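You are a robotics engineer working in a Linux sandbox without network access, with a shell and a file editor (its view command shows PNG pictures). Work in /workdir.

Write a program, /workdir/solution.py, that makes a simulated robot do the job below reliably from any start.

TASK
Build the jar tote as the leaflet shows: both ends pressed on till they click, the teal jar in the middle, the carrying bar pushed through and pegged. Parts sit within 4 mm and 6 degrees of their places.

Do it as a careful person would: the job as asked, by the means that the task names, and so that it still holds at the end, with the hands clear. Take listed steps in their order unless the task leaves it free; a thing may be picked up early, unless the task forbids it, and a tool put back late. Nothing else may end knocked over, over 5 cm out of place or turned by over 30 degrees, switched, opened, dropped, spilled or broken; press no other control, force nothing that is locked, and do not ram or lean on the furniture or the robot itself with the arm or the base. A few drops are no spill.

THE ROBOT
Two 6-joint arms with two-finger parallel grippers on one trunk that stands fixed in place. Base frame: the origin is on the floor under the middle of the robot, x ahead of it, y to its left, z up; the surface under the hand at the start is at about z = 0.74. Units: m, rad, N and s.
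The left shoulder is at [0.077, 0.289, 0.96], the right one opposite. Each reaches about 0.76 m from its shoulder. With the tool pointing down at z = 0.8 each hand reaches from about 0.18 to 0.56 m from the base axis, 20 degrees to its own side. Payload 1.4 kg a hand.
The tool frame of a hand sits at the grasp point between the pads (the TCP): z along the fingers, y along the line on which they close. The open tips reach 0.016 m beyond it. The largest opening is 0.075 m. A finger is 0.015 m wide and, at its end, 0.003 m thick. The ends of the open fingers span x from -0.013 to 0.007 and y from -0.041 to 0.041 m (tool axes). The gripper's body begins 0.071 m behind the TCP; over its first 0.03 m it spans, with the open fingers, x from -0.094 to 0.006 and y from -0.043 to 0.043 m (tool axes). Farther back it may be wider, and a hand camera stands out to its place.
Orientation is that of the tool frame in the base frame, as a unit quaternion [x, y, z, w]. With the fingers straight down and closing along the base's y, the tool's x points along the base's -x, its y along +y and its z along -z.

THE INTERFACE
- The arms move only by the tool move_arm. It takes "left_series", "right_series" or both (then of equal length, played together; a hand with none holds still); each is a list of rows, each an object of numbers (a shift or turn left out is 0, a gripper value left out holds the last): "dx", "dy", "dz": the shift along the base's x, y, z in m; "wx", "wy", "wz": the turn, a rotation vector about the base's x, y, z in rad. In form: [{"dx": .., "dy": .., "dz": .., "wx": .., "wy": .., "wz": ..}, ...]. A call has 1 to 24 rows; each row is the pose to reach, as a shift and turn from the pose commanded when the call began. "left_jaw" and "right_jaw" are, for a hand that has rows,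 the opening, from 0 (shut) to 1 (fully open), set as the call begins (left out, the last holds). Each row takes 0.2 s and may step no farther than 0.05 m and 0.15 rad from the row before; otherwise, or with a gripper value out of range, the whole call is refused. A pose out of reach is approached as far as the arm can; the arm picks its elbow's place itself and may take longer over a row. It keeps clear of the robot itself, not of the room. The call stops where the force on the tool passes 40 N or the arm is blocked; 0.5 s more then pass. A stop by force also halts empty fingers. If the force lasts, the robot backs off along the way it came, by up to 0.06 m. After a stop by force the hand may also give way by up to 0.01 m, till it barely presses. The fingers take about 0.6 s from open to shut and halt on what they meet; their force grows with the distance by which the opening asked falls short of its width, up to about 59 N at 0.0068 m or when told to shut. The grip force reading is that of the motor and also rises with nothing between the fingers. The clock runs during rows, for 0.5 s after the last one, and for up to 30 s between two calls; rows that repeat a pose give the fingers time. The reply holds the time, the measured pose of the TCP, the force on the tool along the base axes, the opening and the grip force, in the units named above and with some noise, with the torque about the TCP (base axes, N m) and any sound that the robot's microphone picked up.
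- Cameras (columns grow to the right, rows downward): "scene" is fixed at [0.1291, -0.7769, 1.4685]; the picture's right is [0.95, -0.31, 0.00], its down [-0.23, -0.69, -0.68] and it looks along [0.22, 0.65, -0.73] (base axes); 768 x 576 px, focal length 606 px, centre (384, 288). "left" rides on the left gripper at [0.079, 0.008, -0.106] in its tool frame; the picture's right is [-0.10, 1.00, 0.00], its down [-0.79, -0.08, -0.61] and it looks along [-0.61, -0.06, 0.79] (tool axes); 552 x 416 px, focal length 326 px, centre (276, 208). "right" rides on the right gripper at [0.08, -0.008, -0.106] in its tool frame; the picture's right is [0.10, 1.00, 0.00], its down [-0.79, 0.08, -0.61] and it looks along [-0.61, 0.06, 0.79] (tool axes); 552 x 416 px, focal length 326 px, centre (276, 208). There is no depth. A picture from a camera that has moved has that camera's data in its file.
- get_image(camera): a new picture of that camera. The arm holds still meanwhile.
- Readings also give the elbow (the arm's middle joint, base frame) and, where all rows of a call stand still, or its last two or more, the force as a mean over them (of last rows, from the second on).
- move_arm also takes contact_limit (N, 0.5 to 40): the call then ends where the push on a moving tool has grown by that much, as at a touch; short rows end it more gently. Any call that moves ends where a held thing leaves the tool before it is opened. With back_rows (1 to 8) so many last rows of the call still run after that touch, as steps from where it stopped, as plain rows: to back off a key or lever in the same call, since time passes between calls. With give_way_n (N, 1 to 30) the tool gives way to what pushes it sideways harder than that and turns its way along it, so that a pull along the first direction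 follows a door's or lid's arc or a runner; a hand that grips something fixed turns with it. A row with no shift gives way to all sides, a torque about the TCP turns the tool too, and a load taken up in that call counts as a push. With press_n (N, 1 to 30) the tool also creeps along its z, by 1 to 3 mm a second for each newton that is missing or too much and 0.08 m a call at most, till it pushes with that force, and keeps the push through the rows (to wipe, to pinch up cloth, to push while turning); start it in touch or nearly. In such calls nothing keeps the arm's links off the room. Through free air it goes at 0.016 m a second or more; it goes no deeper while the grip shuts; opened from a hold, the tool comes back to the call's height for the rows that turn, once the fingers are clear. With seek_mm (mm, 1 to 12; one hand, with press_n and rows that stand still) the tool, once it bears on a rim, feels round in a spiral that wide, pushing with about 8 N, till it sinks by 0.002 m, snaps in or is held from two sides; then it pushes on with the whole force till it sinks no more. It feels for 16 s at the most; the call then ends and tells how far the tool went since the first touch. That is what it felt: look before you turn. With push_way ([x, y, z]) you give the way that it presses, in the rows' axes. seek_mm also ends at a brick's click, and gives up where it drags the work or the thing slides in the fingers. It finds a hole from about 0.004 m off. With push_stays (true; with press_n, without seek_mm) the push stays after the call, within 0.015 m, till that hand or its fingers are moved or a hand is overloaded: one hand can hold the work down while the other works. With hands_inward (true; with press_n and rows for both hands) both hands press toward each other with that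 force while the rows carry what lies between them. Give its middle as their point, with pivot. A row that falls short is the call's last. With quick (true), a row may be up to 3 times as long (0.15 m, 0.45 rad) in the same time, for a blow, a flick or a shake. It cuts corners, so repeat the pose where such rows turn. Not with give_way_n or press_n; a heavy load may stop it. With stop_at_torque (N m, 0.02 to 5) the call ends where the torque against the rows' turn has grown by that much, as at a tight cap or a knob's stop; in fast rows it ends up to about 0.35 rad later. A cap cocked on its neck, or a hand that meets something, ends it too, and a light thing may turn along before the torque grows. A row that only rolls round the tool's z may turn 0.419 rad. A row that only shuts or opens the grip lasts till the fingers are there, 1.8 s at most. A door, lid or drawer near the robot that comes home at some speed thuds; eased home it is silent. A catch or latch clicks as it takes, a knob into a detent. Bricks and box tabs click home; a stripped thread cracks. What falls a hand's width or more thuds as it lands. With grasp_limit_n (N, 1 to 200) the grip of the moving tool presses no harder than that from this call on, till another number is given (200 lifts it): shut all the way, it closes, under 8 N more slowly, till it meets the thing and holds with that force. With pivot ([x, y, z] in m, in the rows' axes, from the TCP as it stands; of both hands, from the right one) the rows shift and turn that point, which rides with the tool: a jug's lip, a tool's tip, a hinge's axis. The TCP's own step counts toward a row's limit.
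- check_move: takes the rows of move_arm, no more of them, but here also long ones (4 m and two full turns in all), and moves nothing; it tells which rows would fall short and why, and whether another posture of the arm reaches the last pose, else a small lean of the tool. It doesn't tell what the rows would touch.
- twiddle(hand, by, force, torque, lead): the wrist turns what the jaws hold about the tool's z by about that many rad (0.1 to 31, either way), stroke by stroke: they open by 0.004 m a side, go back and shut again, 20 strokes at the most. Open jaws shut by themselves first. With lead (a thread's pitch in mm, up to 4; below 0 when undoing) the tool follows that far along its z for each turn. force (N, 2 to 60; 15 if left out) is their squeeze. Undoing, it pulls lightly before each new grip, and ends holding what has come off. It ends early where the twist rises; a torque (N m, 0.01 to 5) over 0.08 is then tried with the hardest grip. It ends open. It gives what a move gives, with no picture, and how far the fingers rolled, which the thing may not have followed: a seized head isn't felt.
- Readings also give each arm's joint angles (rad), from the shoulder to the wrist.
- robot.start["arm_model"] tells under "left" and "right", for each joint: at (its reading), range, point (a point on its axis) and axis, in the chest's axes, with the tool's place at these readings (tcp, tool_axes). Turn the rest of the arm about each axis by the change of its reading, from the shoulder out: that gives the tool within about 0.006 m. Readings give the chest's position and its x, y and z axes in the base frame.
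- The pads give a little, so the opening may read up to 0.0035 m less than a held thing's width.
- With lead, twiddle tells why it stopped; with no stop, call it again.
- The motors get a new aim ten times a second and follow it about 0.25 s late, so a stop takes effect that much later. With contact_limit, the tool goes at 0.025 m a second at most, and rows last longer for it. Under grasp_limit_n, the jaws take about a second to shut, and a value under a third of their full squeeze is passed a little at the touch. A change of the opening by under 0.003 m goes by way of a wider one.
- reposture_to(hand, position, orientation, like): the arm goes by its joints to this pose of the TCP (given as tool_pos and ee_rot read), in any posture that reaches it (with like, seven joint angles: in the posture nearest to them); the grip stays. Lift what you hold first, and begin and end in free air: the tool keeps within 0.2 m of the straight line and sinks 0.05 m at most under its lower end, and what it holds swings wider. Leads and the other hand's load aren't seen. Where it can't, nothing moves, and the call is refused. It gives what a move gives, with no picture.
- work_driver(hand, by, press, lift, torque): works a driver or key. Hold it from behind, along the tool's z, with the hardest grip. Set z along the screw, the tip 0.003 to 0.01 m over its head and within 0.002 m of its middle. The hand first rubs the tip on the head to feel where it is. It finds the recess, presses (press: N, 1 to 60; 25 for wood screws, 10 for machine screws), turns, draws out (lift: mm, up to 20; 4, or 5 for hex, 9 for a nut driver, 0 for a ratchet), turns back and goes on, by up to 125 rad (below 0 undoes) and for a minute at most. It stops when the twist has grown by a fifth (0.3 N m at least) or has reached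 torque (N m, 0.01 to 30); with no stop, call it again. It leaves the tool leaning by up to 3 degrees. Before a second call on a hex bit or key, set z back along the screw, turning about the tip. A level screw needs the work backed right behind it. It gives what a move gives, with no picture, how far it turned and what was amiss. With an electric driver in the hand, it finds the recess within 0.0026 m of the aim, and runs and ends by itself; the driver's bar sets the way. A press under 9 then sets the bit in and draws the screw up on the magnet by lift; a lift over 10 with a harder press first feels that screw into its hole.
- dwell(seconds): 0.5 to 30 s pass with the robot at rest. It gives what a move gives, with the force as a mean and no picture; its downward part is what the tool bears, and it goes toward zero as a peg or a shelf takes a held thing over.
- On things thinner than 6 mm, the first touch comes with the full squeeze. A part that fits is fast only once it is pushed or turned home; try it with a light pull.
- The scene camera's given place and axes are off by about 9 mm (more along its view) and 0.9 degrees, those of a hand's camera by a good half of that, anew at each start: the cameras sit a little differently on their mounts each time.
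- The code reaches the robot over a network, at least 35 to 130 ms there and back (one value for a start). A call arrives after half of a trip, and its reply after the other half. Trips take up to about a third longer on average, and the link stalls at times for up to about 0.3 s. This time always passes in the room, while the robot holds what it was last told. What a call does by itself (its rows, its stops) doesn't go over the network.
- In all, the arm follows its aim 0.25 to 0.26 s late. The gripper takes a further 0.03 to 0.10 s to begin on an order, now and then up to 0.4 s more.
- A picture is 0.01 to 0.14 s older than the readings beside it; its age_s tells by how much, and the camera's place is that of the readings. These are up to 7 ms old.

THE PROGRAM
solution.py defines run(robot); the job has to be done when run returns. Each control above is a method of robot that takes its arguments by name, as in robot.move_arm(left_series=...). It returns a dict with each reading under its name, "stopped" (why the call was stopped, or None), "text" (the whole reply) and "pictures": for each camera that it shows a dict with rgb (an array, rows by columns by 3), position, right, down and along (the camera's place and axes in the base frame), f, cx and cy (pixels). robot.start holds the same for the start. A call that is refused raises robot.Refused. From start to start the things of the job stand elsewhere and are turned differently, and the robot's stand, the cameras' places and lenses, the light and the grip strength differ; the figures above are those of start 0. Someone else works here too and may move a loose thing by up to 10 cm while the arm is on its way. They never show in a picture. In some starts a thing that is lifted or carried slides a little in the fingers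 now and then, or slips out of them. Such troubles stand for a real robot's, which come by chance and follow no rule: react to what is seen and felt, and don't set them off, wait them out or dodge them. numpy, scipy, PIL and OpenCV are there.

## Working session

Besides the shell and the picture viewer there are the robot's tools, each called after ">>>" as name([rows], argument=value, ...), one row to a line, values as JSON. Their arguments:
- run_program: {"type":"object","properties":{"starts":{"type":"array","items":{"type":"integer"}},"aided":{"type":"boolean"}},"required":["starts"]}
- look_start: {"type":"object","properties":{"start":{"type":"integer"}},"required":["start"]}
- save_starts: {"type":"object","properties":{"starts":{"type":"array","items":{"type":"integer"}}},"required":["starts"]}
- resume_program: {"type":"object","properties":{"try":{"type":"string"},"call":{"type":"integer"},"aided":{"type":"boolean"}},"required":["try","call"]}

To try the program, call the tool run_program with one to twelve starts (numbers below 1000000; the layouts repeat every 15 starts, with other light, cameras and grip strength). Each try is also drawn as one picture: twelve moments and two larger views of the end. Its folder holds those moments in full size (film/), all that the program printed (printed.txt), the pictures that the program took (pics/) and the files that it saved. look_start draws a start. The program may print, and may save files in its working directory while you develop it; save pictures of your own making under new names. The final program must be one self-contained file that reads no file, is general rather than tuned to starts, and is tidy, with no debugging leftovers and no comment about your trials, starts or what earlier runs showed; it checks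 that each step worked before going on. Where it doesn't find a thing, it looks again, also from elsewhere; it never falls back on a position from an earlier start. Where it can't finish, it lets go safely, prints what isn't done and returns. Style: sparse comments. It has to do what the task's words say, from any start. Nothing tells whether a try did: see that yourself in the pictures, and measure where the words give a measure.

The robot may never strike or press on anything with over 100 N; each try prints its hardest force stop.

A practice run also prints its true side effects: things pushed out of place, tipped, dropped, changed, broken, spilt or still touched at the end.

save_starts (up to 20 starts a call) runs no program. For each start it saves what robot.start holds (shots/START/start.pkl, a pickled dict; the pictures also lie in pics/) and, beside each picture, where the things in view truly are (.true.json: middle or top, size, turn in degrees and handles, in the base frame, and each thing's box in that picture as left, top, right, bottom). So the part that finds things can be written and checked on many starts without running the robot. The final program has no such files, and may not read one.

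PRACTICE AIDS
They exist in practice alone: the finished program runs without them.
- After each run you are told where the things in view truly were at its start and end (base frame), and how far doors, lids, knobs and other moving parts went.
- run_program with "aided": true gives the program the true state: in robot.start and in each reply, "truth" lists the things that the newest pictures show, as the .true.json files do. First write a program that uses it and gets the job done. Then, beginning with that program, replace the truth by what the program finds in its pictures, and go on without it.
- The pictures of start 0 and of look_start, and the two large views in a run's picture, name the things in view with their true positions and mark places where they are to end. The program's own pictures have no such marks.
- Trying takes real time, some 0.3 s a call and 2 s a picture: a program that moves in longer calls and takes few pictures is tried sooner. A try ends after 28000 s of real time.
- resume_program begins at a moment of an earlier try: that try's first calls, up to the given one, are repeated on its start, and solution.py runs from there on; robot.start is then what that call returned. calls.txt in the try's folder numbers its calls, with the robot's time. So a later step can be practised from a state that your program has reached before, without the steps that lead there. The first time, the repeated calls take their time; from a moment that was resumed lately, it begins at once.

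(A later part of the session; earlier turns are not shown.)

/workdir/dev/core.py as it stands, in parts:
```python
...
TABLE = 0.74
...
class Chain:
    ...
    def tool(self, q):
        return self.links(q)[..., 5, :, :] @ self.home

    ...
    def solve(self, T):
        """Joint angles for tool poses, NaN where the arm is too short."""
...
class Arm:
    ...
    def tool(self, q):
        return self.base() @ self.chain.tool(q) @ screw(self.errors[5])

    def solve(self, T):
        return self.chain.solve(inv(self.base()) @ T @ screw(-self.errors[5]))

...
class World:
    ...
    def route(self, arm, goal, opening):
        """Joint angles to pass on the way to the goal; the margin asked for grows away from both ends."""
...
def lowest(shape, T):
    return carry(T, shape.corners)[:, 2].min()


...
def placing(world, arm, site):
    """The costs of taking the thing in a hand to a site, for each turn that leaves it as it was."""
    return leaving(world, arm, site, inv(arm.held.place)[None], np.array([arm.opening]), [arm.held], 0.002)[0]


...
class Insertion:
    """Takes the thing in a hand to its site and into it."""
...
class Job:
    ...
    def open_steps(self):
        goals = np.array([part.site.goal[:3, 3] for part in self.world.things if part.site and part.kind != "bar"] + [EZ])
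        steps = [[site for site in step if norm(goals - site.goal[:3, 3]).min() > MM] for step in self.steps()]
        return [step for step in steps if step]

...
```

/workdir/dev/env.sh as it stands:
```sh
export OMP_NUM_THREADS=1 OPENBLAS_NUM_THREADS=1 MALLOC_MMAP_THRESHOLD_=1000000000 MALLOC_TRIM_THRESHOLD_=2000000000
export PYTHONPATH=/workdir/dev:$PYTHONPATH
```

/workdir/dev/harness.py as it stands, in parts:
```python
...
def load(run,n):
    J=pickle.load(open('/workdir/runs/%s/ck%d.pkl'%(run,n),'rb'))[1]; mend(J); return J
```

```bash
cd /workdir/dev; . ./env.sh; grep -B3 "no way" ../runs/034_start214/live.txt ../runs/034_start222/live.txt | cut -c1-160; cat > t_r.py <<'E'
import sys,glob,time
from harness import *
import core; core.trace=lambda *a:None
for run,ck in (('034_start214',322),('034_start222',116)):
    J=load(run,ck); w=J.world; arm,=[a for a in w.arms if a.held]; sites=J.open_steps()[0]
    costs=[placing(w,arm,s).min() for s in sites]; site=sites[np.argmin(costs)]; ins=Insertion(J.fitter,arm,site); out=[]
    for k in range(12):
        t=time.process_time(); way=w.route(arm,arm.solve(ins.tool(site.hover)),arm.opening)
        if way is None: out.append('none %.1fs'%(time.process_time()-t)); continue
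        path=np.concatenate([np.linspace(a,b,12) for a,b in zip(way,way[1:])]); T=arm.tool(path)@arm.held.place
        out.append('%d/%.0fcm/%.1fs'%(len(way),100*max(lowest(arm.held.shape,t)-TABLE for t in T),time.process_time()-t))
    print(run,arm.held.kind,out)
E
python t_r.py
```

```text
../runs/034_start214/live.txt-[322 t617 c73] == checkpoint 19
../runs/034_start214/live.txt-[322 t617 c73] holes 4 [-0.01  0.    1.  ]
../runs/034_start214/live.txt-[322 t617 c75] regrasp 4.044 2.648 150
../runs/034_start214/live.txt:[322 t617 c80] TROUBLE no way for the right arm
--
../runs/034_start222/live.txt-[116 t214 c27] hold [ 0.6 -0.1  0.2  0.1  0.8  0.2]
../runs/034_start222/live.txt-[116 t214 c27] == checkpoint 6
../runs/034_start222/live.txt-[116 t214 c27] holes 4 [ 0. -0.  1.]
../runs/034_start222/live.txt:[116 t214 c32] TROUBLE no way for the left arm
034_start214 bar ['3/16cm/0.1s', '3/16cm/0.1s', '3/16cm/0.1s', '4/15cm/0.1s', '3/16cm/0.1s', '4/15cm/0.1s', '5/18cm/0.1s', '3/16cm/0.1s', '5/15cm/0.1s', '3/16cm/0.1s', '4/15cm/0.1s', '4/18cm/0.1s']
034_start222 slat ['4/23cm/1.4s', '5/26cm/1.5s', '4/23cm/0.6s', '4/22cm/1.2s', '4/21cm/1.4s', '4/19cm/0.7s', '4/20cm/0.5s', '4/27cm/1.5s', '4/21cm/1.8s', '5/22cm/1.4s', '4/21cm/1.2s', '4/26cm/1.3s']
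```

```bash
cd /workdir/src; cat a_math.py b_chain.py e_arm.py
```

```text
"""Builds the jar tote: ends, slats, jars, carrying bar and pegs, each steered by the cameras."""
import functools
import itertools
from collections import namedtuple

import cv2
import numpy as np
from scipy.sparse.csgraph import dijkstra
from scipy.spatial import ConvexHull, KDTree
from scipy.spatial.distance import cdist
from scipy.spatial.transform import Rotation

MM = 0.001
DEG = np.pi / 180
TABLE = 0.74
HANDS = ("left", "right")
EX, EY, EZ = np.eye(3)


class Trouble(Exception):
    """A step did not work out; the job goes on from what can be seen."""


# ---------------------------------------------------------------- poses

def unit(v):
    v = np.asarray(v, float)
    return v / np.maximum(np.linalg.norm(v, axis=-1, keepdims=True), 1e-12)


def skew(v):
    return np.array([[0, -v[2], v[1]], [v[2], 0, -v[0]], [-v[1], v[0], 0]])


def rot(w):
    angle = float(np.sqrt(np.dot(w, w)))
    if angle < 1e-9:
        return np.eye(3) + skew(w)
    k = skew(w) / angle
    return np.eye(3) + np.sin(angle) * k + (1 - np.cos(angle)) * k @ k


def rotvec(R):
    v = 0.5 * np.array([R[2, 1] - R[1, 2], R[0, 2] - R[2, 0], R[1, 0] - R[0, 1]])
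    sine, cosine = np.sqrt(v @ v), 0.5 * (R[0, 0] + R[1, 1] + R[2, 2] - 1)
    if cosine < -0.95:
        return Rotation.from_matrix(R).as_rotvec()
    return v if sine < 1e-9 else v * np.arctan2(sine, cosine) / sine


def pose(p=(0, 0, 0), R=None):
    T = np.eye(4)
    T[:3, 3] = p
    if R is not None:
        T[:3, :3] = R
    return T


def flat(x, y, z, yaw):
    return pose((x, y, z), rot(EZ * yaw))


def inv(T):
    return pose(-T[:3, :3].T @ T[:3, 3], T[:3, :3].T)


def carry(T, points):
    return np.asarray(points) @ T[:3, :3].T + T[:3, 3]


def screw(twist):
    return pose(twist[:3] + skew(twist[3:]) @ twist[:3] / 2, rot(twist[3:]))


def unscrew(T):
    w = rotvec(T[:3, :3])
    return np.concatenate([np.linalg.solve(np.eye(3) + skew(w) / 2, T[:3, 3]), w])


def shifted(T, by):
    return pose(T[:3, 3] + by, T[:3, :3])


def turned(T, w, about=None):
    about = T[:3, 3] if about is None else about
    R = rot(w)
    return pose(about + R @ (T[:3, 3] - about), R @ T[:3, :3])


def gap(A, B):
    """Shift and turn from pose A to pose B, along the axes of their common frame."""
    return np.concatenate([B[:3, 3] - A[:3, 3], rotvec(B[:3, :3] @ A[:3, :3].T)])


def stepped(T, step):
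    return pose(T[:3, 3] + step[:3], rot(step[3:]) @ T[:3, :3])


def adjoint(T):
    A = np.zeros((6, 6))
    A[:3, :3] = A[3:, 3:] = T[:3, :3]
    A[:3, 3:] = skew(T[:3, 3]) @ T[:3, :3]
    return A


def yaw_of(v):
    return np.arctan2(v[1], v[0])


def wrap(angle, period=2 * np.pi):
    return (angle + period / 2) % period - period / 2


def norm(v):
    return np.linalg.norm(v, axis=-1)

# ---------------------------------------------------------------- kinematics

JOINTS = [0, 1, 3, 4, 5, 6]
HOME = np.array([0, 0, 1, 1, 1, 0]) * np.pi / 2
AXES = np.array([EZ, EY, EY, EY, EX, EZ])


def swing(axis, point, angles):
    k = skew(axis)
    angles = np.asarray(angles)[..., None, None]
    T = np.zeros(angles.shape[:-2] + (4, 4))
    T[..., :3, :3] = np.eye(3) + np.sin(angles) * k + (1 - np.cos(angles)) * (k @ k)
    T[..., :3, 3] = point - T[..., :3, :3] @ point
    T[..., 3, 3] = 1
    return T


class Chain:
    """One arm's joints, counted from the posture with the upper arm up and the tool down."""

    def __init__(self, start, hand):
        model = start["arm_model"][hand]
        chest = pose(start["chest position"], np.transpose(start["chest axes"]))
        at = np.array(model["at"])[JOINTS]
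        self.first = chest @ pose(model["tcp"], Rotation.from_matrix(np.transpose(model["tool_axes"])).as_matrix())
        moved, points, sense = np.eye(4), [], []
        for i, j in enumerate(JOINTS):
            axis, point = chest[:3, :3] @ unit(model["axis"][j]), carry(chest, model["point"][j])
            points.append(carry(moved, point))
            sense.append(np.sign(moved[:3, :3] @ axis @ AXES[i]))
            moved = moved @ swing(axis, point, HOME[i] - at[i])
        self.points = np.array(points)
        self.points[:, 1] = points[0][1]
        self.points[4:] = (points[5][0], points[0][1], points[4][2])
        self.home = pose((moved @ self.first)[:3, 3], np.diag([-1.0, 1.0, -1.0]))
        self.wrist = carry(inv(self.home), self.points[4])
        ends = (np.array(model["range"])[JOINTS].T - HOME) * sense
        self.low, self.high = ends.min(0), ends.max(0)

    def links(self, q):
        frames = [swing(AXES[0], self.points[0], q[..., 0])]
        for i in range(1, 6):
            frames.append(frames[-1] @ swing(AXES[i], self.points[i], q[..., i]))
        return np.stack(frames, -3)

    def tool(self, q):
        return self.links(q)[..., 5, :, :] @ self.home

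    def twists(self, q):
        """Each joint's motion as shift and turn about the base origin, one column a joint."""
        frames = self.links(q)
        axes = np.einsum("...jab,jb->...ja", frames[..., :3, :3], AXES)
        points = np.einsum("...jab,jb->...ja", frames[..., :3, :3], self.points) + frames[..., :3, 3]
        return np.concatenate([np.cross(points, axes), axes], -1).swapaxes(-1, -2)

    def weight(self, q, load=0.0):
        """Gravity torque on each joint."""
        frames, twists, p = self.links(q), self.twists(q), self.points
        lumps = [(1, 1.2, (p[1] + p[2]) / 2), (2, 1.0, (p[2] + p[3]) / 2), (3, 0.45, p[4] + 0.04 * EX),
                 (4, 0.4, p[4] - 0.035 * EZ), (5, 0.6, p[4] - 0.076 * EZ), (5, load, self.home[:3, 3])]
        torque = np.zeros(q.shape)
        for link, mass, point in lumps:
            at = frames[..., link, :3, :3] @ point + frames[..., link, :3, 3]
            rise = twists[..., 2, :] + twists[..., 3, :] * at[..., 1:2] - twists[..., 4, :] * at[..., :1]
            torque[..., :link + 1] -= 9.81 * mass * rise[..., :link + 1]
        return torque

    def solve(self, T):
        """Joint angles for tool poses, NaN where the arm is too short."""
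        planar = (self.points - self.points[0]) @ np.array([1, 0, 1j])
        upper, fore, hand = np.diff(planar[1:5])
        wrist = T[..., :3, :3] @ self.wrist + T[..., :3, 3] - self.points[0]
        turn = np.arctan2(wrist[..., 1], wrist[..., 0])
        R = swing(EZ, np.zeros(3), -turn)[..., :3, :3] @ T[..., :3, :3] @ self.home[:3, :3].T
        pitch = np.arctan2(R[..., 0, 2], R[..., 2, 2])
        span = norm(wrist[..., :2]) + 1j * wrist[..., 2] - planar[1] - hand * np.exp(-1j * pitch)
        cosine = (abs(span) ** 2 - abs(upper) ** 2 - abs(fore) ** 2) / (2 * abs(upper * fore))
        bend = np.arccos(np.clip(cosine, -1, 1))
        elbow = bend + np.angle(fore / upper)
        shoulder = np.angle((upper + fore * np.exp(-1j * elbow)) / span)
        q = np.stack([turn, shoulder, elbow, wrap(pitch - shoulder - elbow), -np.arcsin(np.clip(R[..., 1, 2], -1, 1)),
                      np.arctan2(R[..., 1, 0], R[..., 1, 1])], -1)
        return np.where((abs(cosine) < 1)[..., None], q, np.nan)

# ---------------------------------------------------------------- what is believed, and how surely

def doubt(shift, turn):
    """Six standard deviations from millimetres and degrees."""
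    return np.r_[np.broadcast_to(shift, 3) * MM, np.broadcast_to(turn, 3) * DEG]


def pose_of(member):
    """None stands for the table, whose frame is the base frame."""
    return np.eye(4) if member is None else member.pose()


class Belief:
    """One Kalman filter over the errors of both arms, their cameras and all things."""

    def __init__(self):
        self.P = np.zeros((0, 0))
        self.members = []

    def join(self, member, sigma):
        member.slot = np.arange(len(sigma)) + len(self.P)
        self.P = np.pad(self.P, (0, len(sigma)))
        self.members.append(member)
        self.loosen(member.slot, sigma)

    def leave(self, member):
        self.members.remove(member)
        self.P = np.delete(np.delete(self.P, member.slot, 0), member.slot, 1)
        for each in self.members:
            each.slot = each.slot - len(member.slot) * (each.slot > member.slot[0])

    def loosen(self, slot, sigma, keep=1.0):
        self.P[slot] *= keep
        self.P[:, slot] *= keep
        root = np.diag(sigma) if np.ndim(sigma) == 1 else sigma
        self.P[np.ix_(slot, slot)] += root @ root.T

    def sway(self, member):
        """How the errors twist a member about the base origin."""
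        H = np.zeros((6, len(self.P)))
        while member is not None:
            H[:, member.slot] += member.sway()
            member = member.parent
        return H

    def between(self, member, other):
        """How the errors twist a member as the other one has it."""
        return adjoint(inv(pose_of(other))) @ (self.sway(member) - self.sway(other))

    def spread(self, member, other):
        H = self.between(member, other)
        return H @ self.P @ H.T

    def learn(self, member, other, seen, information, pull=0):
        """Takes in that the member lies at the pose seen from the other, or off it as pull says."""
        total = np.zeros(len(self.P))
        for _ in range(3):
            H = self.between(member, other)
            miss = unscrew(seen @ inv(member.pose()) @ pose_of(other))
            gain = self.P @ H.T @ np.linalg.inv(np.eye(6) + information @ H @ self.P @ H.T)
            step = gain @ (information @ (miss + H @ total) + pull) - total
            total += step
            for each in self.members:
                each.correct(step[each.slot])
            if abs(step).max() < 0.004:
                break
        self.P -= gain @ information @ H @ self.P
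        self.P = (self.P + self.P.T) / 2

    def attach(self, thing, parent):
        twist, T = self.sway(thing) - self.sway(parent), thing.pose()
        thing.parent, thing.place = parent, inv(pose_of(parent)) @ T
        self.restate(thing.slot, np.linalg.solve(thing.sway(), twist))

    def restate(self, slot, rows):
        change = np.eye(len(self.P))
        change[slot] = rows
        self.P = change @ self.P @ change.T


class Thing:
    """A body whose place is given in its parent: the table (None), a hand or another thing."""

    def __init__(self, kind, shape, place, parent=None):
        self.kind, self.shape, self.place, self.parent = kind, shape, place, parent
        self.hits = self.misses = self.clearest = self.holes = 0
        self.site, self.askew = None, False

    def pose(self):
        return self.place if self.parent is None else self.parent.pose() @ self.place

    def middle(self):
        return carry(self.pose(), self.shape.middle)

    def sway(self):
        frame = pose(carry(self.place, self.shape.middle))
        return adjoint(frame if self.parent is None else self.parent.pose() @ frame)

    def correct(self, step):
        if step.any():
            self.place = shifted(turned(self.place, step[3:], carry(self.place, self.shape.middle)), step[:3])


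class Camera:
    def __init__(self, name, picture, arm=None):
        self.name, self.parent, self.lens = name, arm, Lens(picture)
        self.given = self.place = camera_pose(picture) if arm is None else inv(arm.chain.first) @ camera_pose(picture)
        self.table = table_tone(picture)

    def pose(self):
        return self.place if self.parent is None else self.parent.pose() @ self.place

    def sway(self):
        return adjoint(self.pose())

    def correct(self, step):
        self.place = self.place @ screw(step)


# ---------------------------------------------------------------- the arms

ROW = ("dx", "dy", "dz", "wx", "wy", "wz")
WIDEST = 0.075
STIFFNESS = np.array([80, 80, 80, 10, 10, 10])
TRAIL = np.array([5, 3, 4.5, 5.5, 5.5, 5.5]) * 0.001
TRAIL_BY_WEIGHT = np.array([0, 1.2, 1, 3.5, 10, 0]) * 0.001
PLAY = 0.003
FINEST = 0.0008
ARM_BALLS = 16
STRAY = 0.002
# About how far each joint moves the hand, in metres a radian.
LEVERS = np.array([0.4, 0.4, 0.35, 0.22, 0.2, 0.15])


class Arm:
    """Moves in true joint angles, which differ from the readings by errors that the belief learns."""

    def __init__(self, robot, hand, belief):
        self.robot, self.hand, self.belief = robot, hand, belief
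        self.chain = Chain(robot.start, hand)
        self.parent = self.held = None
        self.reply, self.heard = robot.start, ""
        self.opening = robot.start[hand + "_grip_width"]
        self.read = self.aim = self.chain.solve(self.chain.first)
        self.side, self.shunned = np.zeros(6), []
        self.rest = np.array([0 if hand == "left" else -0.8, -0.35, 0.45, -0.5, 0, 0])
        # Rows: joint offsets, sag under weight, play in the gears, the unexplained rest, base and tool offsets.
        self.errors = np.zeros((6, 6))
        self.errors[0] = np.array([0, 0.4, -0.3, 0, 0, 0]) * DEG
        self.errors[1] = np.array([0, 0.06, 0.03, 0.3, 0.5, 0]) * DEG
        self.errors[2] = np.array([-2.5, 0, 0, -0.5, -1, -1]) * 0.001
        self.errors[4, 4], self.now = -DEG, None
        self.errors[4, [0, 2]] = gap(self.pose(), self.chain.first)[[0, 2]] + MM
        belief.join(self, np.r_[np.array([0.4, 0.5, 0.5, 2.2, 1.3, 2.2, 0, 0.08, 0.12, 0.3, 0.5, 0.3]) * DEG,
                                np.array([1, 0.5, 0.5, 1.5, 1.5, 2]) * 0.001, np.full(6, STRAY),
                                doubt((2, 2.5, 1.5), (0.2, 0.4, 0.3)), doubt((0.7, 0.3, 1.5), 0.2)])
        # The readings are zeroed so that the tool starts near its read place, whatever the joints' offsets.
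        drift = (adjoint(pose(-self.chain.first[:3, 3])) @ belief.sway(self))[[0, 2]]
        drift[:, self.slot[24:27]] *= -1
        belief.restate(self.slot[[24, 26]], -drift)
        self.camera = Camera(hand, robot.start["pictures"][hand], self)
        belief.join(self.camera, doubt((4, 5, 6), 0.4))
        # For each joint, how far the command lies off the reading: on average, and more while it moves.
        self.trail = np.c_[np.zeros(6), TRAIL]
        self.trail_doubt = np.tile(np.diag([0.005, 0.002]) ** 2, (6, 1, 1))
        self.correct(np.zeros(36))

    def correct(self, step):
        self.errors = self.errors + step.reshape(6, 6)
        self.now = None

    def factors(self, read, side):
        return np.stack(np.broadcast_arrays(1, self.chain.weight(read), side, 1), -2)

    def state(self):
        if self.now is None:
            factors = self.factors(self.read, self.side)
            q = self.read + (factors * self.errors[:4]).sum(0)
            self.now = q, self.tool(q), factors
        return self.now

    def joints(self):
        return self.state()[0]

    def pose(self):
        return self.state()[1]

    def base(self):
        foot = pose(self.chain.points[0])
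        return foot @ screw(self.errors[4]) @ inv(foot)

    def tool(self, q):
        return self.base() @ self.chain.tool(q) @ screw(self.errors[5])

    def solve(self, T):
        return self.chain.solve(inv(self.base()) @ T @ screw(-self.errors[5]))

    def room(self, q):
        """How far, in rad, the joints stay from their limits and the elbow from straight."""
        read = q - self.errors[0]
        fore = self.chain.points[3] - self.chain.points[2]
        bend = q[..., 2] + np.arctan2(fore[0], fore[2])
        room = np.minimum(np.minimum(read - self.chain.low, self.chain.high - read).min(-1), (bend - 0.2) / 2)
        return np.nan_to_num(np.minimum(room, 1.4 - abs(q[..., 4])), nan=-1)

    def sway(self):
        q, T, factors = self.state()
        twists = adjoint(self.base()) @ self.chain.twists(q)
        return np.hstack([twists * row for row in factors] + [adjoint(pose(self.chain.points[0])), adjoint(T)])

    def balls(self, q, opening):
        """Balls that fill the arm and then the hand, at each of the joint angles q."""
        frames, p = self.base() @ self.chain.links(q), self.chain.points
        hand = hand_balls(round(opening / MM))
        parts = [(frames[:, 1], np.linspace(p[1], p[2], 6), 0.052),
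                 (frames[:, 2], np.linspace(p[2] + 0.055 * EZ, p[3], 6), 0.038),
                 (frames[:, 3], p[4] + np.array([(0.05, 0, 0.01), (0.07, 0, 0.01), (0, 0, 0), (0, 0, 0.045)]), 0.037),
                 (frames[:, 5] @ self.chain.home @ screw(self.errors[5]), hand[:, :3], hand[:, 3])]
        found = []
        for T, centres, radius in parts:
            centres = centres @ T[:, :3, :3].transpose(0, 2, 1) + T[:, None, :3, 3]
            found.append(np.dstack([centres, np.broadcast_to(radius, centres.shape[:2])]))
        return np.concatenate(found, 1)

    def note(self, T):
        read = self.chain.solve(T)
        if np.isnan(read).any():
            return
        change = read - self.read
        keep = np.exp(-norm(change) / 0.5)
        self.belief.loosen(self.slot[18:24], np.full(6, STRAY * np.sqrt(1 - keep ** 2)), keep)
        self.errors[3] *= keep
        self.side = np.clip(self.side + change / PLAY, -1, 1)
        self.read, self.now = read, None

    def send(self, rows, jaw=None, **options):
        options[self.hand + "_series"] = [dict(zip(ROW, map(float, row))) for row in rows]
        if jaw is not None:
            options[self.hand + "_jaw"] = float(np.clip(jaw / WIDEST, 0, 1))
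        try:
            self.reply = self.robot.move_arm(**options)
        except self.robot.Refused as refusal:
            raise Trouble(f"the {self.hand} arm refused a move: {refusal}") from None
        self.opening = self.reply[self.hand + "_grip_width"]
        self.heard += str(self.reply.get("heard") or "")
        self.note(pose(self.reply[self.hand + "_tool_pos"],
                       Rotation.from_quat(self.reply[self.hand + "_ee_rot"]).as_matrix()))

    def grip(self, opening, **options):
        self.send(np.zeros((5, 6)), opening, **options)

    def leading(self, goals, ways):
        """The command that brings the joints to these readings when they come the given ways."""
        return goals + self.trail[:, 0] + (self.trail[:, 1] + TRAIL_BY_WEIGHT * abs(self.chain.weight(goals))) * ways

    def halt(self, path):
        """The robot has cut a move short. Where it met a fixed thing, that posture is shunned from now on."""
        self.aim = self.read if self.reply["stopped"] else self.leading(self.read, self.side)
        self.trail_doubt[:, 0, 0] += 0.01 ** 2
        if "robot's body" in self.reply["text"] or "was blocked" in self.reply["text"]:
            ahead = path[norm(path - self.joints()).argmin():][:3][-1]
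            self.shunned.append(self.joints() + 0.1 * unit(ahead - self.joints()))
        raise Trouble(f"the {self.hand} arm was stopped: {self.reply['stopped'] or 'out of reach'}")

    def drive(self, path, push=None, free=True, jaw=None):
        """Follows true joint angles, one set a row, leading each joint by what its friction takes.

        push holds for each row a force and torque, about the base origin, that the tool is to exert.
        """
        if np.isnan(path).any():
            raise Trouble(f"out of the {self.hand} arm's reach")
        steps = np.diff(path, axis=0, prepend=self.joints()[None])
        ways = np.array(list(itertools.accumulate(steps / FINEST, lambda a, b: np.clip(a + b, -1, 1),
                                                  initial=np.zeros(6)))[1:])
        sides = np.where(abs(ways) > 0.9, ways, self.side)
        goals = path - (self.factors(path - self.errors[0], sides) * self.errors[:4]).sum(-2)
        aims = self.leading(goals, ways)
        if push is not None:
            aims += np.einsum("nij,ni->nj", self.chain.twists(path), push) / STIFFNESS
        aims = np.r_[self.aim[None], aims]
        tools = self.chain.tool(aims)
        rows = [max(norm(step[:3]) / 0.042, norm(step[3:]) / 0.13) for step in map(gap, tools, tools[1:])]
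        rows[0] = max(rows[0], abs(aims[1] - aims[0]).sum() / 0.07)
        aims = np.concatenate([np.linspace(a, b, int(count) + 2)[1:] for a, b, count in zip(aims, aims[1:], rows)])
        for first in range(0, len(aims), 20):
            chunk, origin = aims[first:first + 20], self.chain.tool(self.aim)
            self.send([gap(origin, T) for T in self.chain.tool(chunk)], jaw)
            self.aim = chunk[-1]
            if self.reply["stopped"] or "out of reach" in self.reply["text"]:
                self.halt(path)
        self.side, self.now = np.where(abs(ways[-1]) > 0.9, sides[-1], self.side), None
        self.trail_doubt[:, 0, 0] += 0.001 ** 2 + (0.002 * min(norm(steps).sum(), 1)) ** 2
        if free:
            terms = np.c_[np.ones(6), ways[-1]] * (abs(ways[-1]) > 0.9)[:, None]
            miss = np.clip(goals[-1] - self.read, -0.04, 0.04)
            lever = np.einsum("jab,jb->ja", self.trail_doubt, terms)
            gain = lever / ((lever * terms).sum(1, keepdims=True) + 0.004 ** 2)
            self.trail += gain * miss[:, None]
            self.trail_doubt -= gain[:, :, None] * lever[:, None]

    def line(self, start, goal, pace=0.03, last=0.002):
        """Joint angles along a straight joint move, eased at both ends; pace is in metres a row."""
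        step = gap(self.tool(start), self.tool(goal))
        length = max(norm(step[:3]), 0.3 * norm(step[3:]), 0.35 * abs(goal - start).max(), 1e-6)
        marks, stride = [length], last
        while marks[-1] > stride:
            marks.append(marks[-1] - stride)
            stride = min(1.7 * stride, pace, max(marks[-1] / 2, min(0.012, pace)))
        return start + np.outer(marks[::-1], goal - start) / length

    def follow(self, way, jaw=None):
        legs = [self.line(a, b, last=0.008) for a, b in zip(way[:-2], way[1:-1])] + [self.line(*way[-2:])]
        self.drive(np.concatenate(legs), jaw=jaw)

    def straight(self, start, goal, pace=0.01, last=0.001):
        """Joint angles along a straight move of the tool."""
        first, second = self.solve(start), self.solve(goal)
        if np.isnan([first, second]).any():
            raise Trouble(f"out of the {self.hand} arm's reach")
        shares = (self.line(first, second, pace, last) - first) @ (second - first) / max(norm(second - first) ** 2, 1e-18)
        return self.solve(np.array([stepped(start, share * gap(start, goal)) for share in shares]))
```

```bash
cd /workdir/src; cat c_shapes.py
```

```text
# ---------------------------------------------------------------- shapes, drawn in millimetres

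GREEN, DARK, LIGHT, WHITE, GREY, TEAL, BLACK, OTHER = range(8)


def circle(radius, z, x=0.0, y=0.0, sides=24):
    a = np.arange(sides) * 2 * np.pi / sides
    return np.c_[x + radius * np.cos(a), y + radius * np.sin(a), np.full(sides, z)]


def oblong(x0, x1, y0, y1, z):
    return [(x0, y0, z), (x1, y0, z), (x1, y1, z), (x0, y1, z)]


def mirrored(half):
    return half + [(-y, z) for y, z in half[::-1]]


class Shape:
    """Edges to match in pictures, and convex lumps that hide things and stand in the way."""

    def __init__(self):
        self.edges, self.lumps = [], []

    def loft(self, rings, paint, solid=True, bevel=0):
        """A skin over rings that run anticlockwise round its axis; clockwise ones make a hole."""
        rings = np.array(rings, float) * MM
        ahead = np.roll(rings, -1, 1)
        sides = unit(np.cross((ahead - rings)[:-1] + (ahead - rings)[1:], np.diff(rings, axis=0)))
        cap = np.broadcast_to(unit(rings[-1].mean(0) - rings[0].mean(0)), rings[:1].shape)
        faces = np.concatenate([-cap, sides, cap])
        for a, b, left, right in ((rings, ahead, faces[:-1], faces[1:]),
                                  (rings[:-1], rings[1:], np.roll(sides, 1, 1), sides)):
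            for row in np.concatenate([a, b, left, right], -1).reshape(-1, 12):
                self.edges.append(np.r_[row, paint, bevel * MM])
        if solid:
            step = 2 if rings.shape[1] > 12 else 1
            self.lumps += [(np.r_[a[::step], b[::step]], paint) for a, b in zip(rings, rings[1:])]
        return self

    def box(self, x0, x1, y0, y1, z0, z1, paint, bevel=0):
        return self.loft([oblong(x0, x1, y0, y1, z) for z in (z0, z1)], paint, bevel=bevel)

    def lathe(self, profile, paint, x=0.0, y=0.0, sides=24):
        return self.loft([circle(r, z, x, y, sides) for r, z in profile], paint)

    def bore(self, radius, z0, z1, paint, x=0.0, y=0.0):
        return self.loft([circle(radius, z, x, y)[::-1] for z in (z0, z1)], paint, solid=False)

    def plate(self, outline, half, paint, solid=True):
        return self.loft([[(x, y, z) for y, z in outline] for x in (-half, half)], paint, solid)

    def join(self, other, shift):
        self.edges += [row + np.r_[shift, shift, np.zeros(8)] for row in other.edges]
        self.lumps += [(points + shift, paint) for points, paint in other.lumps]
        return self

    def done(self, spacing=0.005):
        edges = np.array(self.edges)
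        pieces = np.ceil(norm(edges[:, 3:6] - edges[:, :3]) / 0.012).astype(int)
        self.group = np.repeat(np.arange(len(edges)), pieces)
        edges = edges[self.group]
        self.step = (edges[:, 3:6] - edges[:, :3]) / pieces[self.group, None]
        self.start = edges[:, :3] + self.step * np.concatenate([np.arange(n) for n in pieces])[:, None]
        self.left, self.right, self.paint = edges[:, 6:9], edges[:, 9:12], edges[:, 12].astype(int)
        self.sharp, self.bevel = (self.left * self.right).sum(1) < 0.6, edges[:, 13]
        hulls = [ConvexHull(points) for points, _ in self.lumps]
        planes = [np.unique(np.round(hull.equations, 6), axis=0) for hull in hulls]
        most = max(map(len, planes))
        self.planes = np.array([np.r_[p, np.repeat(p[:1], most - len(p), 0)] for p in planes])
        self.corners = np.unique(np.concatenate([points for points, _ in self.lumps]), axis=0)
        self.low, self.high = self.corners.min(0), self.corners.max(0)
        self.middle, self.radius = (self.low + self.high) / 2, norm(self.high - self.low) / 2
        self.bounds = np.c_[np.r_[np.eye(3), -np.eye(3)], np.r_[-self.high, self.low]][None]
        self.sprinkle(hulls, spacing)
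        return self

    def sprinkle(self, hulls, spacing):
        rng, dots = np.random.default_rng(0), []
        for hull, (_, paint) in zip(hulls, self.lumps):
            corners = hull.points[hull.simplices]
            area = norm(np.cross(corners[:, 1] - corners[:, 0], corners[:, 2] - corners[:, 0]))
            face = rng.choice(len(area), int(hull.area / spacing ** 2) + 1, p=area / area.sum())
            points = np.einsum("nc,ncd->nd", rng.dirichlet([1, 1, 1], len(face)), corners[face])
            dots.append(np.c_[points, hull.equations[face, :3], np.full(len(face), paint)])
        dots = rng.permutation(np.concatenate(dots))
        dots = dots[self.distance(dots[:, :3] + 0.2 * MM * dots[:, 3:6]) > 0]
        self.dots, self.normals, self.dot_paint = dots[:, :3], dots[:, 3:6], dots[:, 6].astype(int)
        cloud = np.r_[self.corners, self.dots]
        self.tree, self.spacing = KDTree(cloud), spacing
        chosen, apart = [], norm(cloud - self.middle)
        for _ in range(48):
            chosen.append(cloud[apart.argmax()])
            apart = np.minimum(apart, norm(cloud - chosen[-1]))
        self.probes = np.array(chosen)

    def distance(self, points):
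        planes = self.planes.reshape(-1, 4)
        return (points @ planes[:, :3].T + planes[:, 3]).reshape(-1, *self.planes.shape[:2]).max(2).min(1)

    def apart(self, points):
        """The distance, truer off edges and corners than the planes alone give it."""
        planes = self.distance(points)
        rounded = np.sqrt(np.maximum(self.tree.query(points)[0] ** 2 - 2 * self.spacing ** 2, 0))
        return np.where(planes > 0, np.maximum(planes, rounded), planes)

    def hides(self, eye, points, grow):
        hidden = np.ones(len(points), bool)
        for planes in (self.bounds, self.planes):
            outside = planes[..., :3] @ eye + planes[..., 3] - grow
            rate = ((points[hidden] - eye) @ planes.reshape(-1, 4)[:, :3].T).reshape(-1, *outside.shape) + 1e-12
            t = -outside / rate
            hidden[hidden] = (np.where(rate < 0, t, 0).max(2) < np.where(rate > 0, t, 1).min(2)).any(1)
            if not hidden.any():
                break
        return hidden


class Cluster:
    """Shapes, each at its place, that are matched in pictures as one."""

    def __init__(self, members):
        self.members = [(shape, inv(T)) for shape, T in members]
        for name in ("start", "dots", "probes"):
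            setattr(self, name, np.concatenate([carry(T, getattr(shape, name)) for shape, T in members]))
        for name in ("step", "left", "right", "normals"):
            setattr(self, name, np.concatenate([getattr(shape, name) @ T[:3, :3].T for shape, T in members]))
        for name in ("paint", "sharp", "bevel", "dot_paint"):
            setattr(self, name, np.concatenate([getattr(shape, name) for shape, _ in members]))
        self.group = np.concatenate([shape.group + 600 * i for i, (shape, _) in enumerate(members)])
        mixed = np.random.default_rng(0).permutation(len(self.dots))[:4000]
        self.dots, self.normals, self.dot_paint = self.dots[mixed], self.normals[mixed], self.dot_paint[mixed]
        self.middle = (self.probes.min(0) + self.probes.max(0)) / 2
        self.radius = norm(self.probes - self.middle).max() + 0.005

    def hides(self, eye, points, grow):
        hidden = np.zeros(len(points), bool)
        for shape, back in self.members:
            if not hidden.all():
                hidden[~hidden] = shape.hides(carry(back, eye), carry(back, points[~hidden]), grow)
        return hidden


SEATS = {"end": np.array([(-35, 0, 7.5), (35, 0, 7.5)]) * MM, "peg": np.array([(0, -27, 6), (0, 27, 6)]) * MM}


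def floor_shape():
    floor = Shape().box(-130, 130, -55, 55, 0, 12, DARK, 1.4).box(-101, 101, -33, 33, 12, 17.5, LIGHT)
    for x in (-68, 0, 68):
        floor.bore(26.4, 12, 17.5, LIGHT, x)
    for x, y in itertools.product((-115, 115), (-20, 20)):
        floor.lathe([(2.9, 12), (2.9, 22), (1, 23)], LIGHT, x, y, 12)
    return floor


def end_shape():
    post = [(55, 0), (55, 71.8), (48, 71.8), (46.7, 69.3), (46.7, 14)]
    body, head = [(39.45, 14), (39.45, 67.5), (21.9, 124.5)], [(21.9, 163), (14.2, 171)]
    cheek = [(8.9, 137.2), (21.9, 137.2), (21.9, 155), (8.9, 155)]
    end = Shape().plate(mirrored(post + body + head), 7.9, WHITE, solid=False)
    end.plate(mirrored([(-8.9, 137.2), (-8.9, 155)]), 7.9, WHITE, solid=False)
    middles = [(55, 0), (55, 14)], body, [(21.9, 124.5), (21.9, 137.2)], [(21.9, 155)] + head
    for outline in [*map(mirrored, middles), post, cheek, np.multiply(post, (-1, 1)), np.multiply(cheek, (-1, 1))]:
        end.lumps += Shape().plate(outline, 7.9, WHITE).lumps
    return end


def slat_shape():
    slat = Shape().box(-105.9, 105.9, -5.9, 5.9, 0, 28, GREY, 0.5)
    return slat.box(-127, -105.9, -2.95, 2.95, 0, 28, LIGHT).box(105.9, 127, -2.95, 2.95, 0, 28, LIGHT)


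def bar_shape():
    """The holes are countersunk, so their rims show below the bar's faces."""
    bar = Shape().box(-147, 147, -7.9, 7.9, -7.9, 7.9, DARK, 1)
    bar.bore(3.5, -7.4, 7.4, DARK, -132).bore(3.5, -7.4, 7.4, DARK, 132)
    bar.lumps = [Shape().box(x0, x1, -7.9, 7.9, -z, z, DARK).lumps[0]
                 for x0, x1, z in ((-147, -137, 7.9), (-137, 137, 7.4), (-127, 127, 7.9), (137, 147, 7.9))]
    return bar


def peg_shape():
    shank = [(2.13, 0), (2.88, 0.9), (2.88, 21.7)]
    head = [(6.9, 21.7), (6.9, 29.6), (5.27, 33.9), (6.9, 39.2), (6.9, 50.55), (5.5, 52.2)]
    return Shape().lathe(shank, DARK, sides=16).lathe(head, DARK, sides=16)


def jar_shape(paint):
    jar = Shape().lathe([(19.7, 0), (25, 4.1), (25, 40), (20.6, 48.5)], paint, sides=32)
    return jar.lathe([(21.35, 49), (21.35, 60)], GREY, sides=32)


def stand_shape():
    stand = Shape().box(-65, 65, -65, 65, 0, 7.5, LIGHT)
    for x in (-55.8, -26.2, 14.2, 43.8):
        stand.box(x, x + 12, -65, 65, 7.5, 36, LIGHT)
    return stand


def block_shape():
    block = Shape().box(-22.5, 22.5, -50, 50, 0, 28, LIGHT, 0.7)
    return block.bore(4.3, 6, 28, LIGHT, y=-27).bore(4.3, 6, 28, LIGHT, y=27)


def make_shapes():
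    shapes = {"floor": floor_shape(), "end": end_shape(), "slat": slat_shape(), "bar": bar_shape(),
              "peg": peg_shape(), "stand": stand_shape(), "block": block_shape(),
              "full stand": stand_shape().join(end_shape(), SEATS["end"][0]).join(end_shape(), SEATS["end"][1]),
              "jar": jar_shape(WHITE), "teal jar": jar_shape(TEAL)}
    return {kind: shape.done(0.002 if kind == "peg" else 0.005) for kind, shape in shapes.items()}


SHAPES = make_shapes()

# A finger's cross sections: back and front in the tool's x, inner and outer face, height along the tool's z.
FINGER = np.array([(-66, 7.4, 3.5, 22.8, -48), (-27.9, 7.2, 0.7, 7.5, -10.8), (-5.5, 7.1, 0.1, 2.8, 16)])
PALM = Shape().box(-95, 7, -64, 64, -92, -48, BLACK).done(0.03)


def fingers(opening):
    """Both fingers at an opening in millimetres."""
    half, shape = opening / 2, Shape()
    shape.loft([oblong(x0, x1, half + y0, half + y1, z) for x0, x1, y0, y1, z in FINGER], BLACK)
    shape.loft([oblong(x0, x1, -half - y1, -half - y0, z) for x0, x1, y0, y1, z in FINGER], BLACK)
    return shape.done(0.008)


@functools.lru_cache(maxsize=64)
def hand_balls(opening):
    """Balls, as centre and radius in the tool's frame, that fill a hand; the fingers' come last."""
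    half = opening / 2
    balls = [(85, 0, -118, 22)] + [(x, 0, -126, 11) for x in (55, 35, 15, -5)]
    balls += [(-44, 0, z, 31) for z in (-105, -135, -165)] + [(-80, 0, -100, 19)]
    balls += [(x, y, -72, 19) for x in (-78, -44, -10) for y in (-32, 0, 32)]
    balls += [(x, y, -55, 11) for x in np.linspace(-86, -2, 5) for y in (-half - 17, half + 17)]
    for z, count in ((13.5, 2), (5, 3), (-4, 3), (-14, 3), (-26, 3), (-40, 3)):
        back, front, inner, outer = (np.interp(z, FINGER[:, 4], column) for column in FINGER.T[:4])
        radius = max(2.5, (outer - inner) / 2)
        for x, side in itertools.product(np.linspace(back + radius, front - radius, count), (-1, 1)):
            balls.append((x, side * (half + outer - radius), z, radius))
    return np.array(balls) * MM


FINGER_BALLS = 34
```

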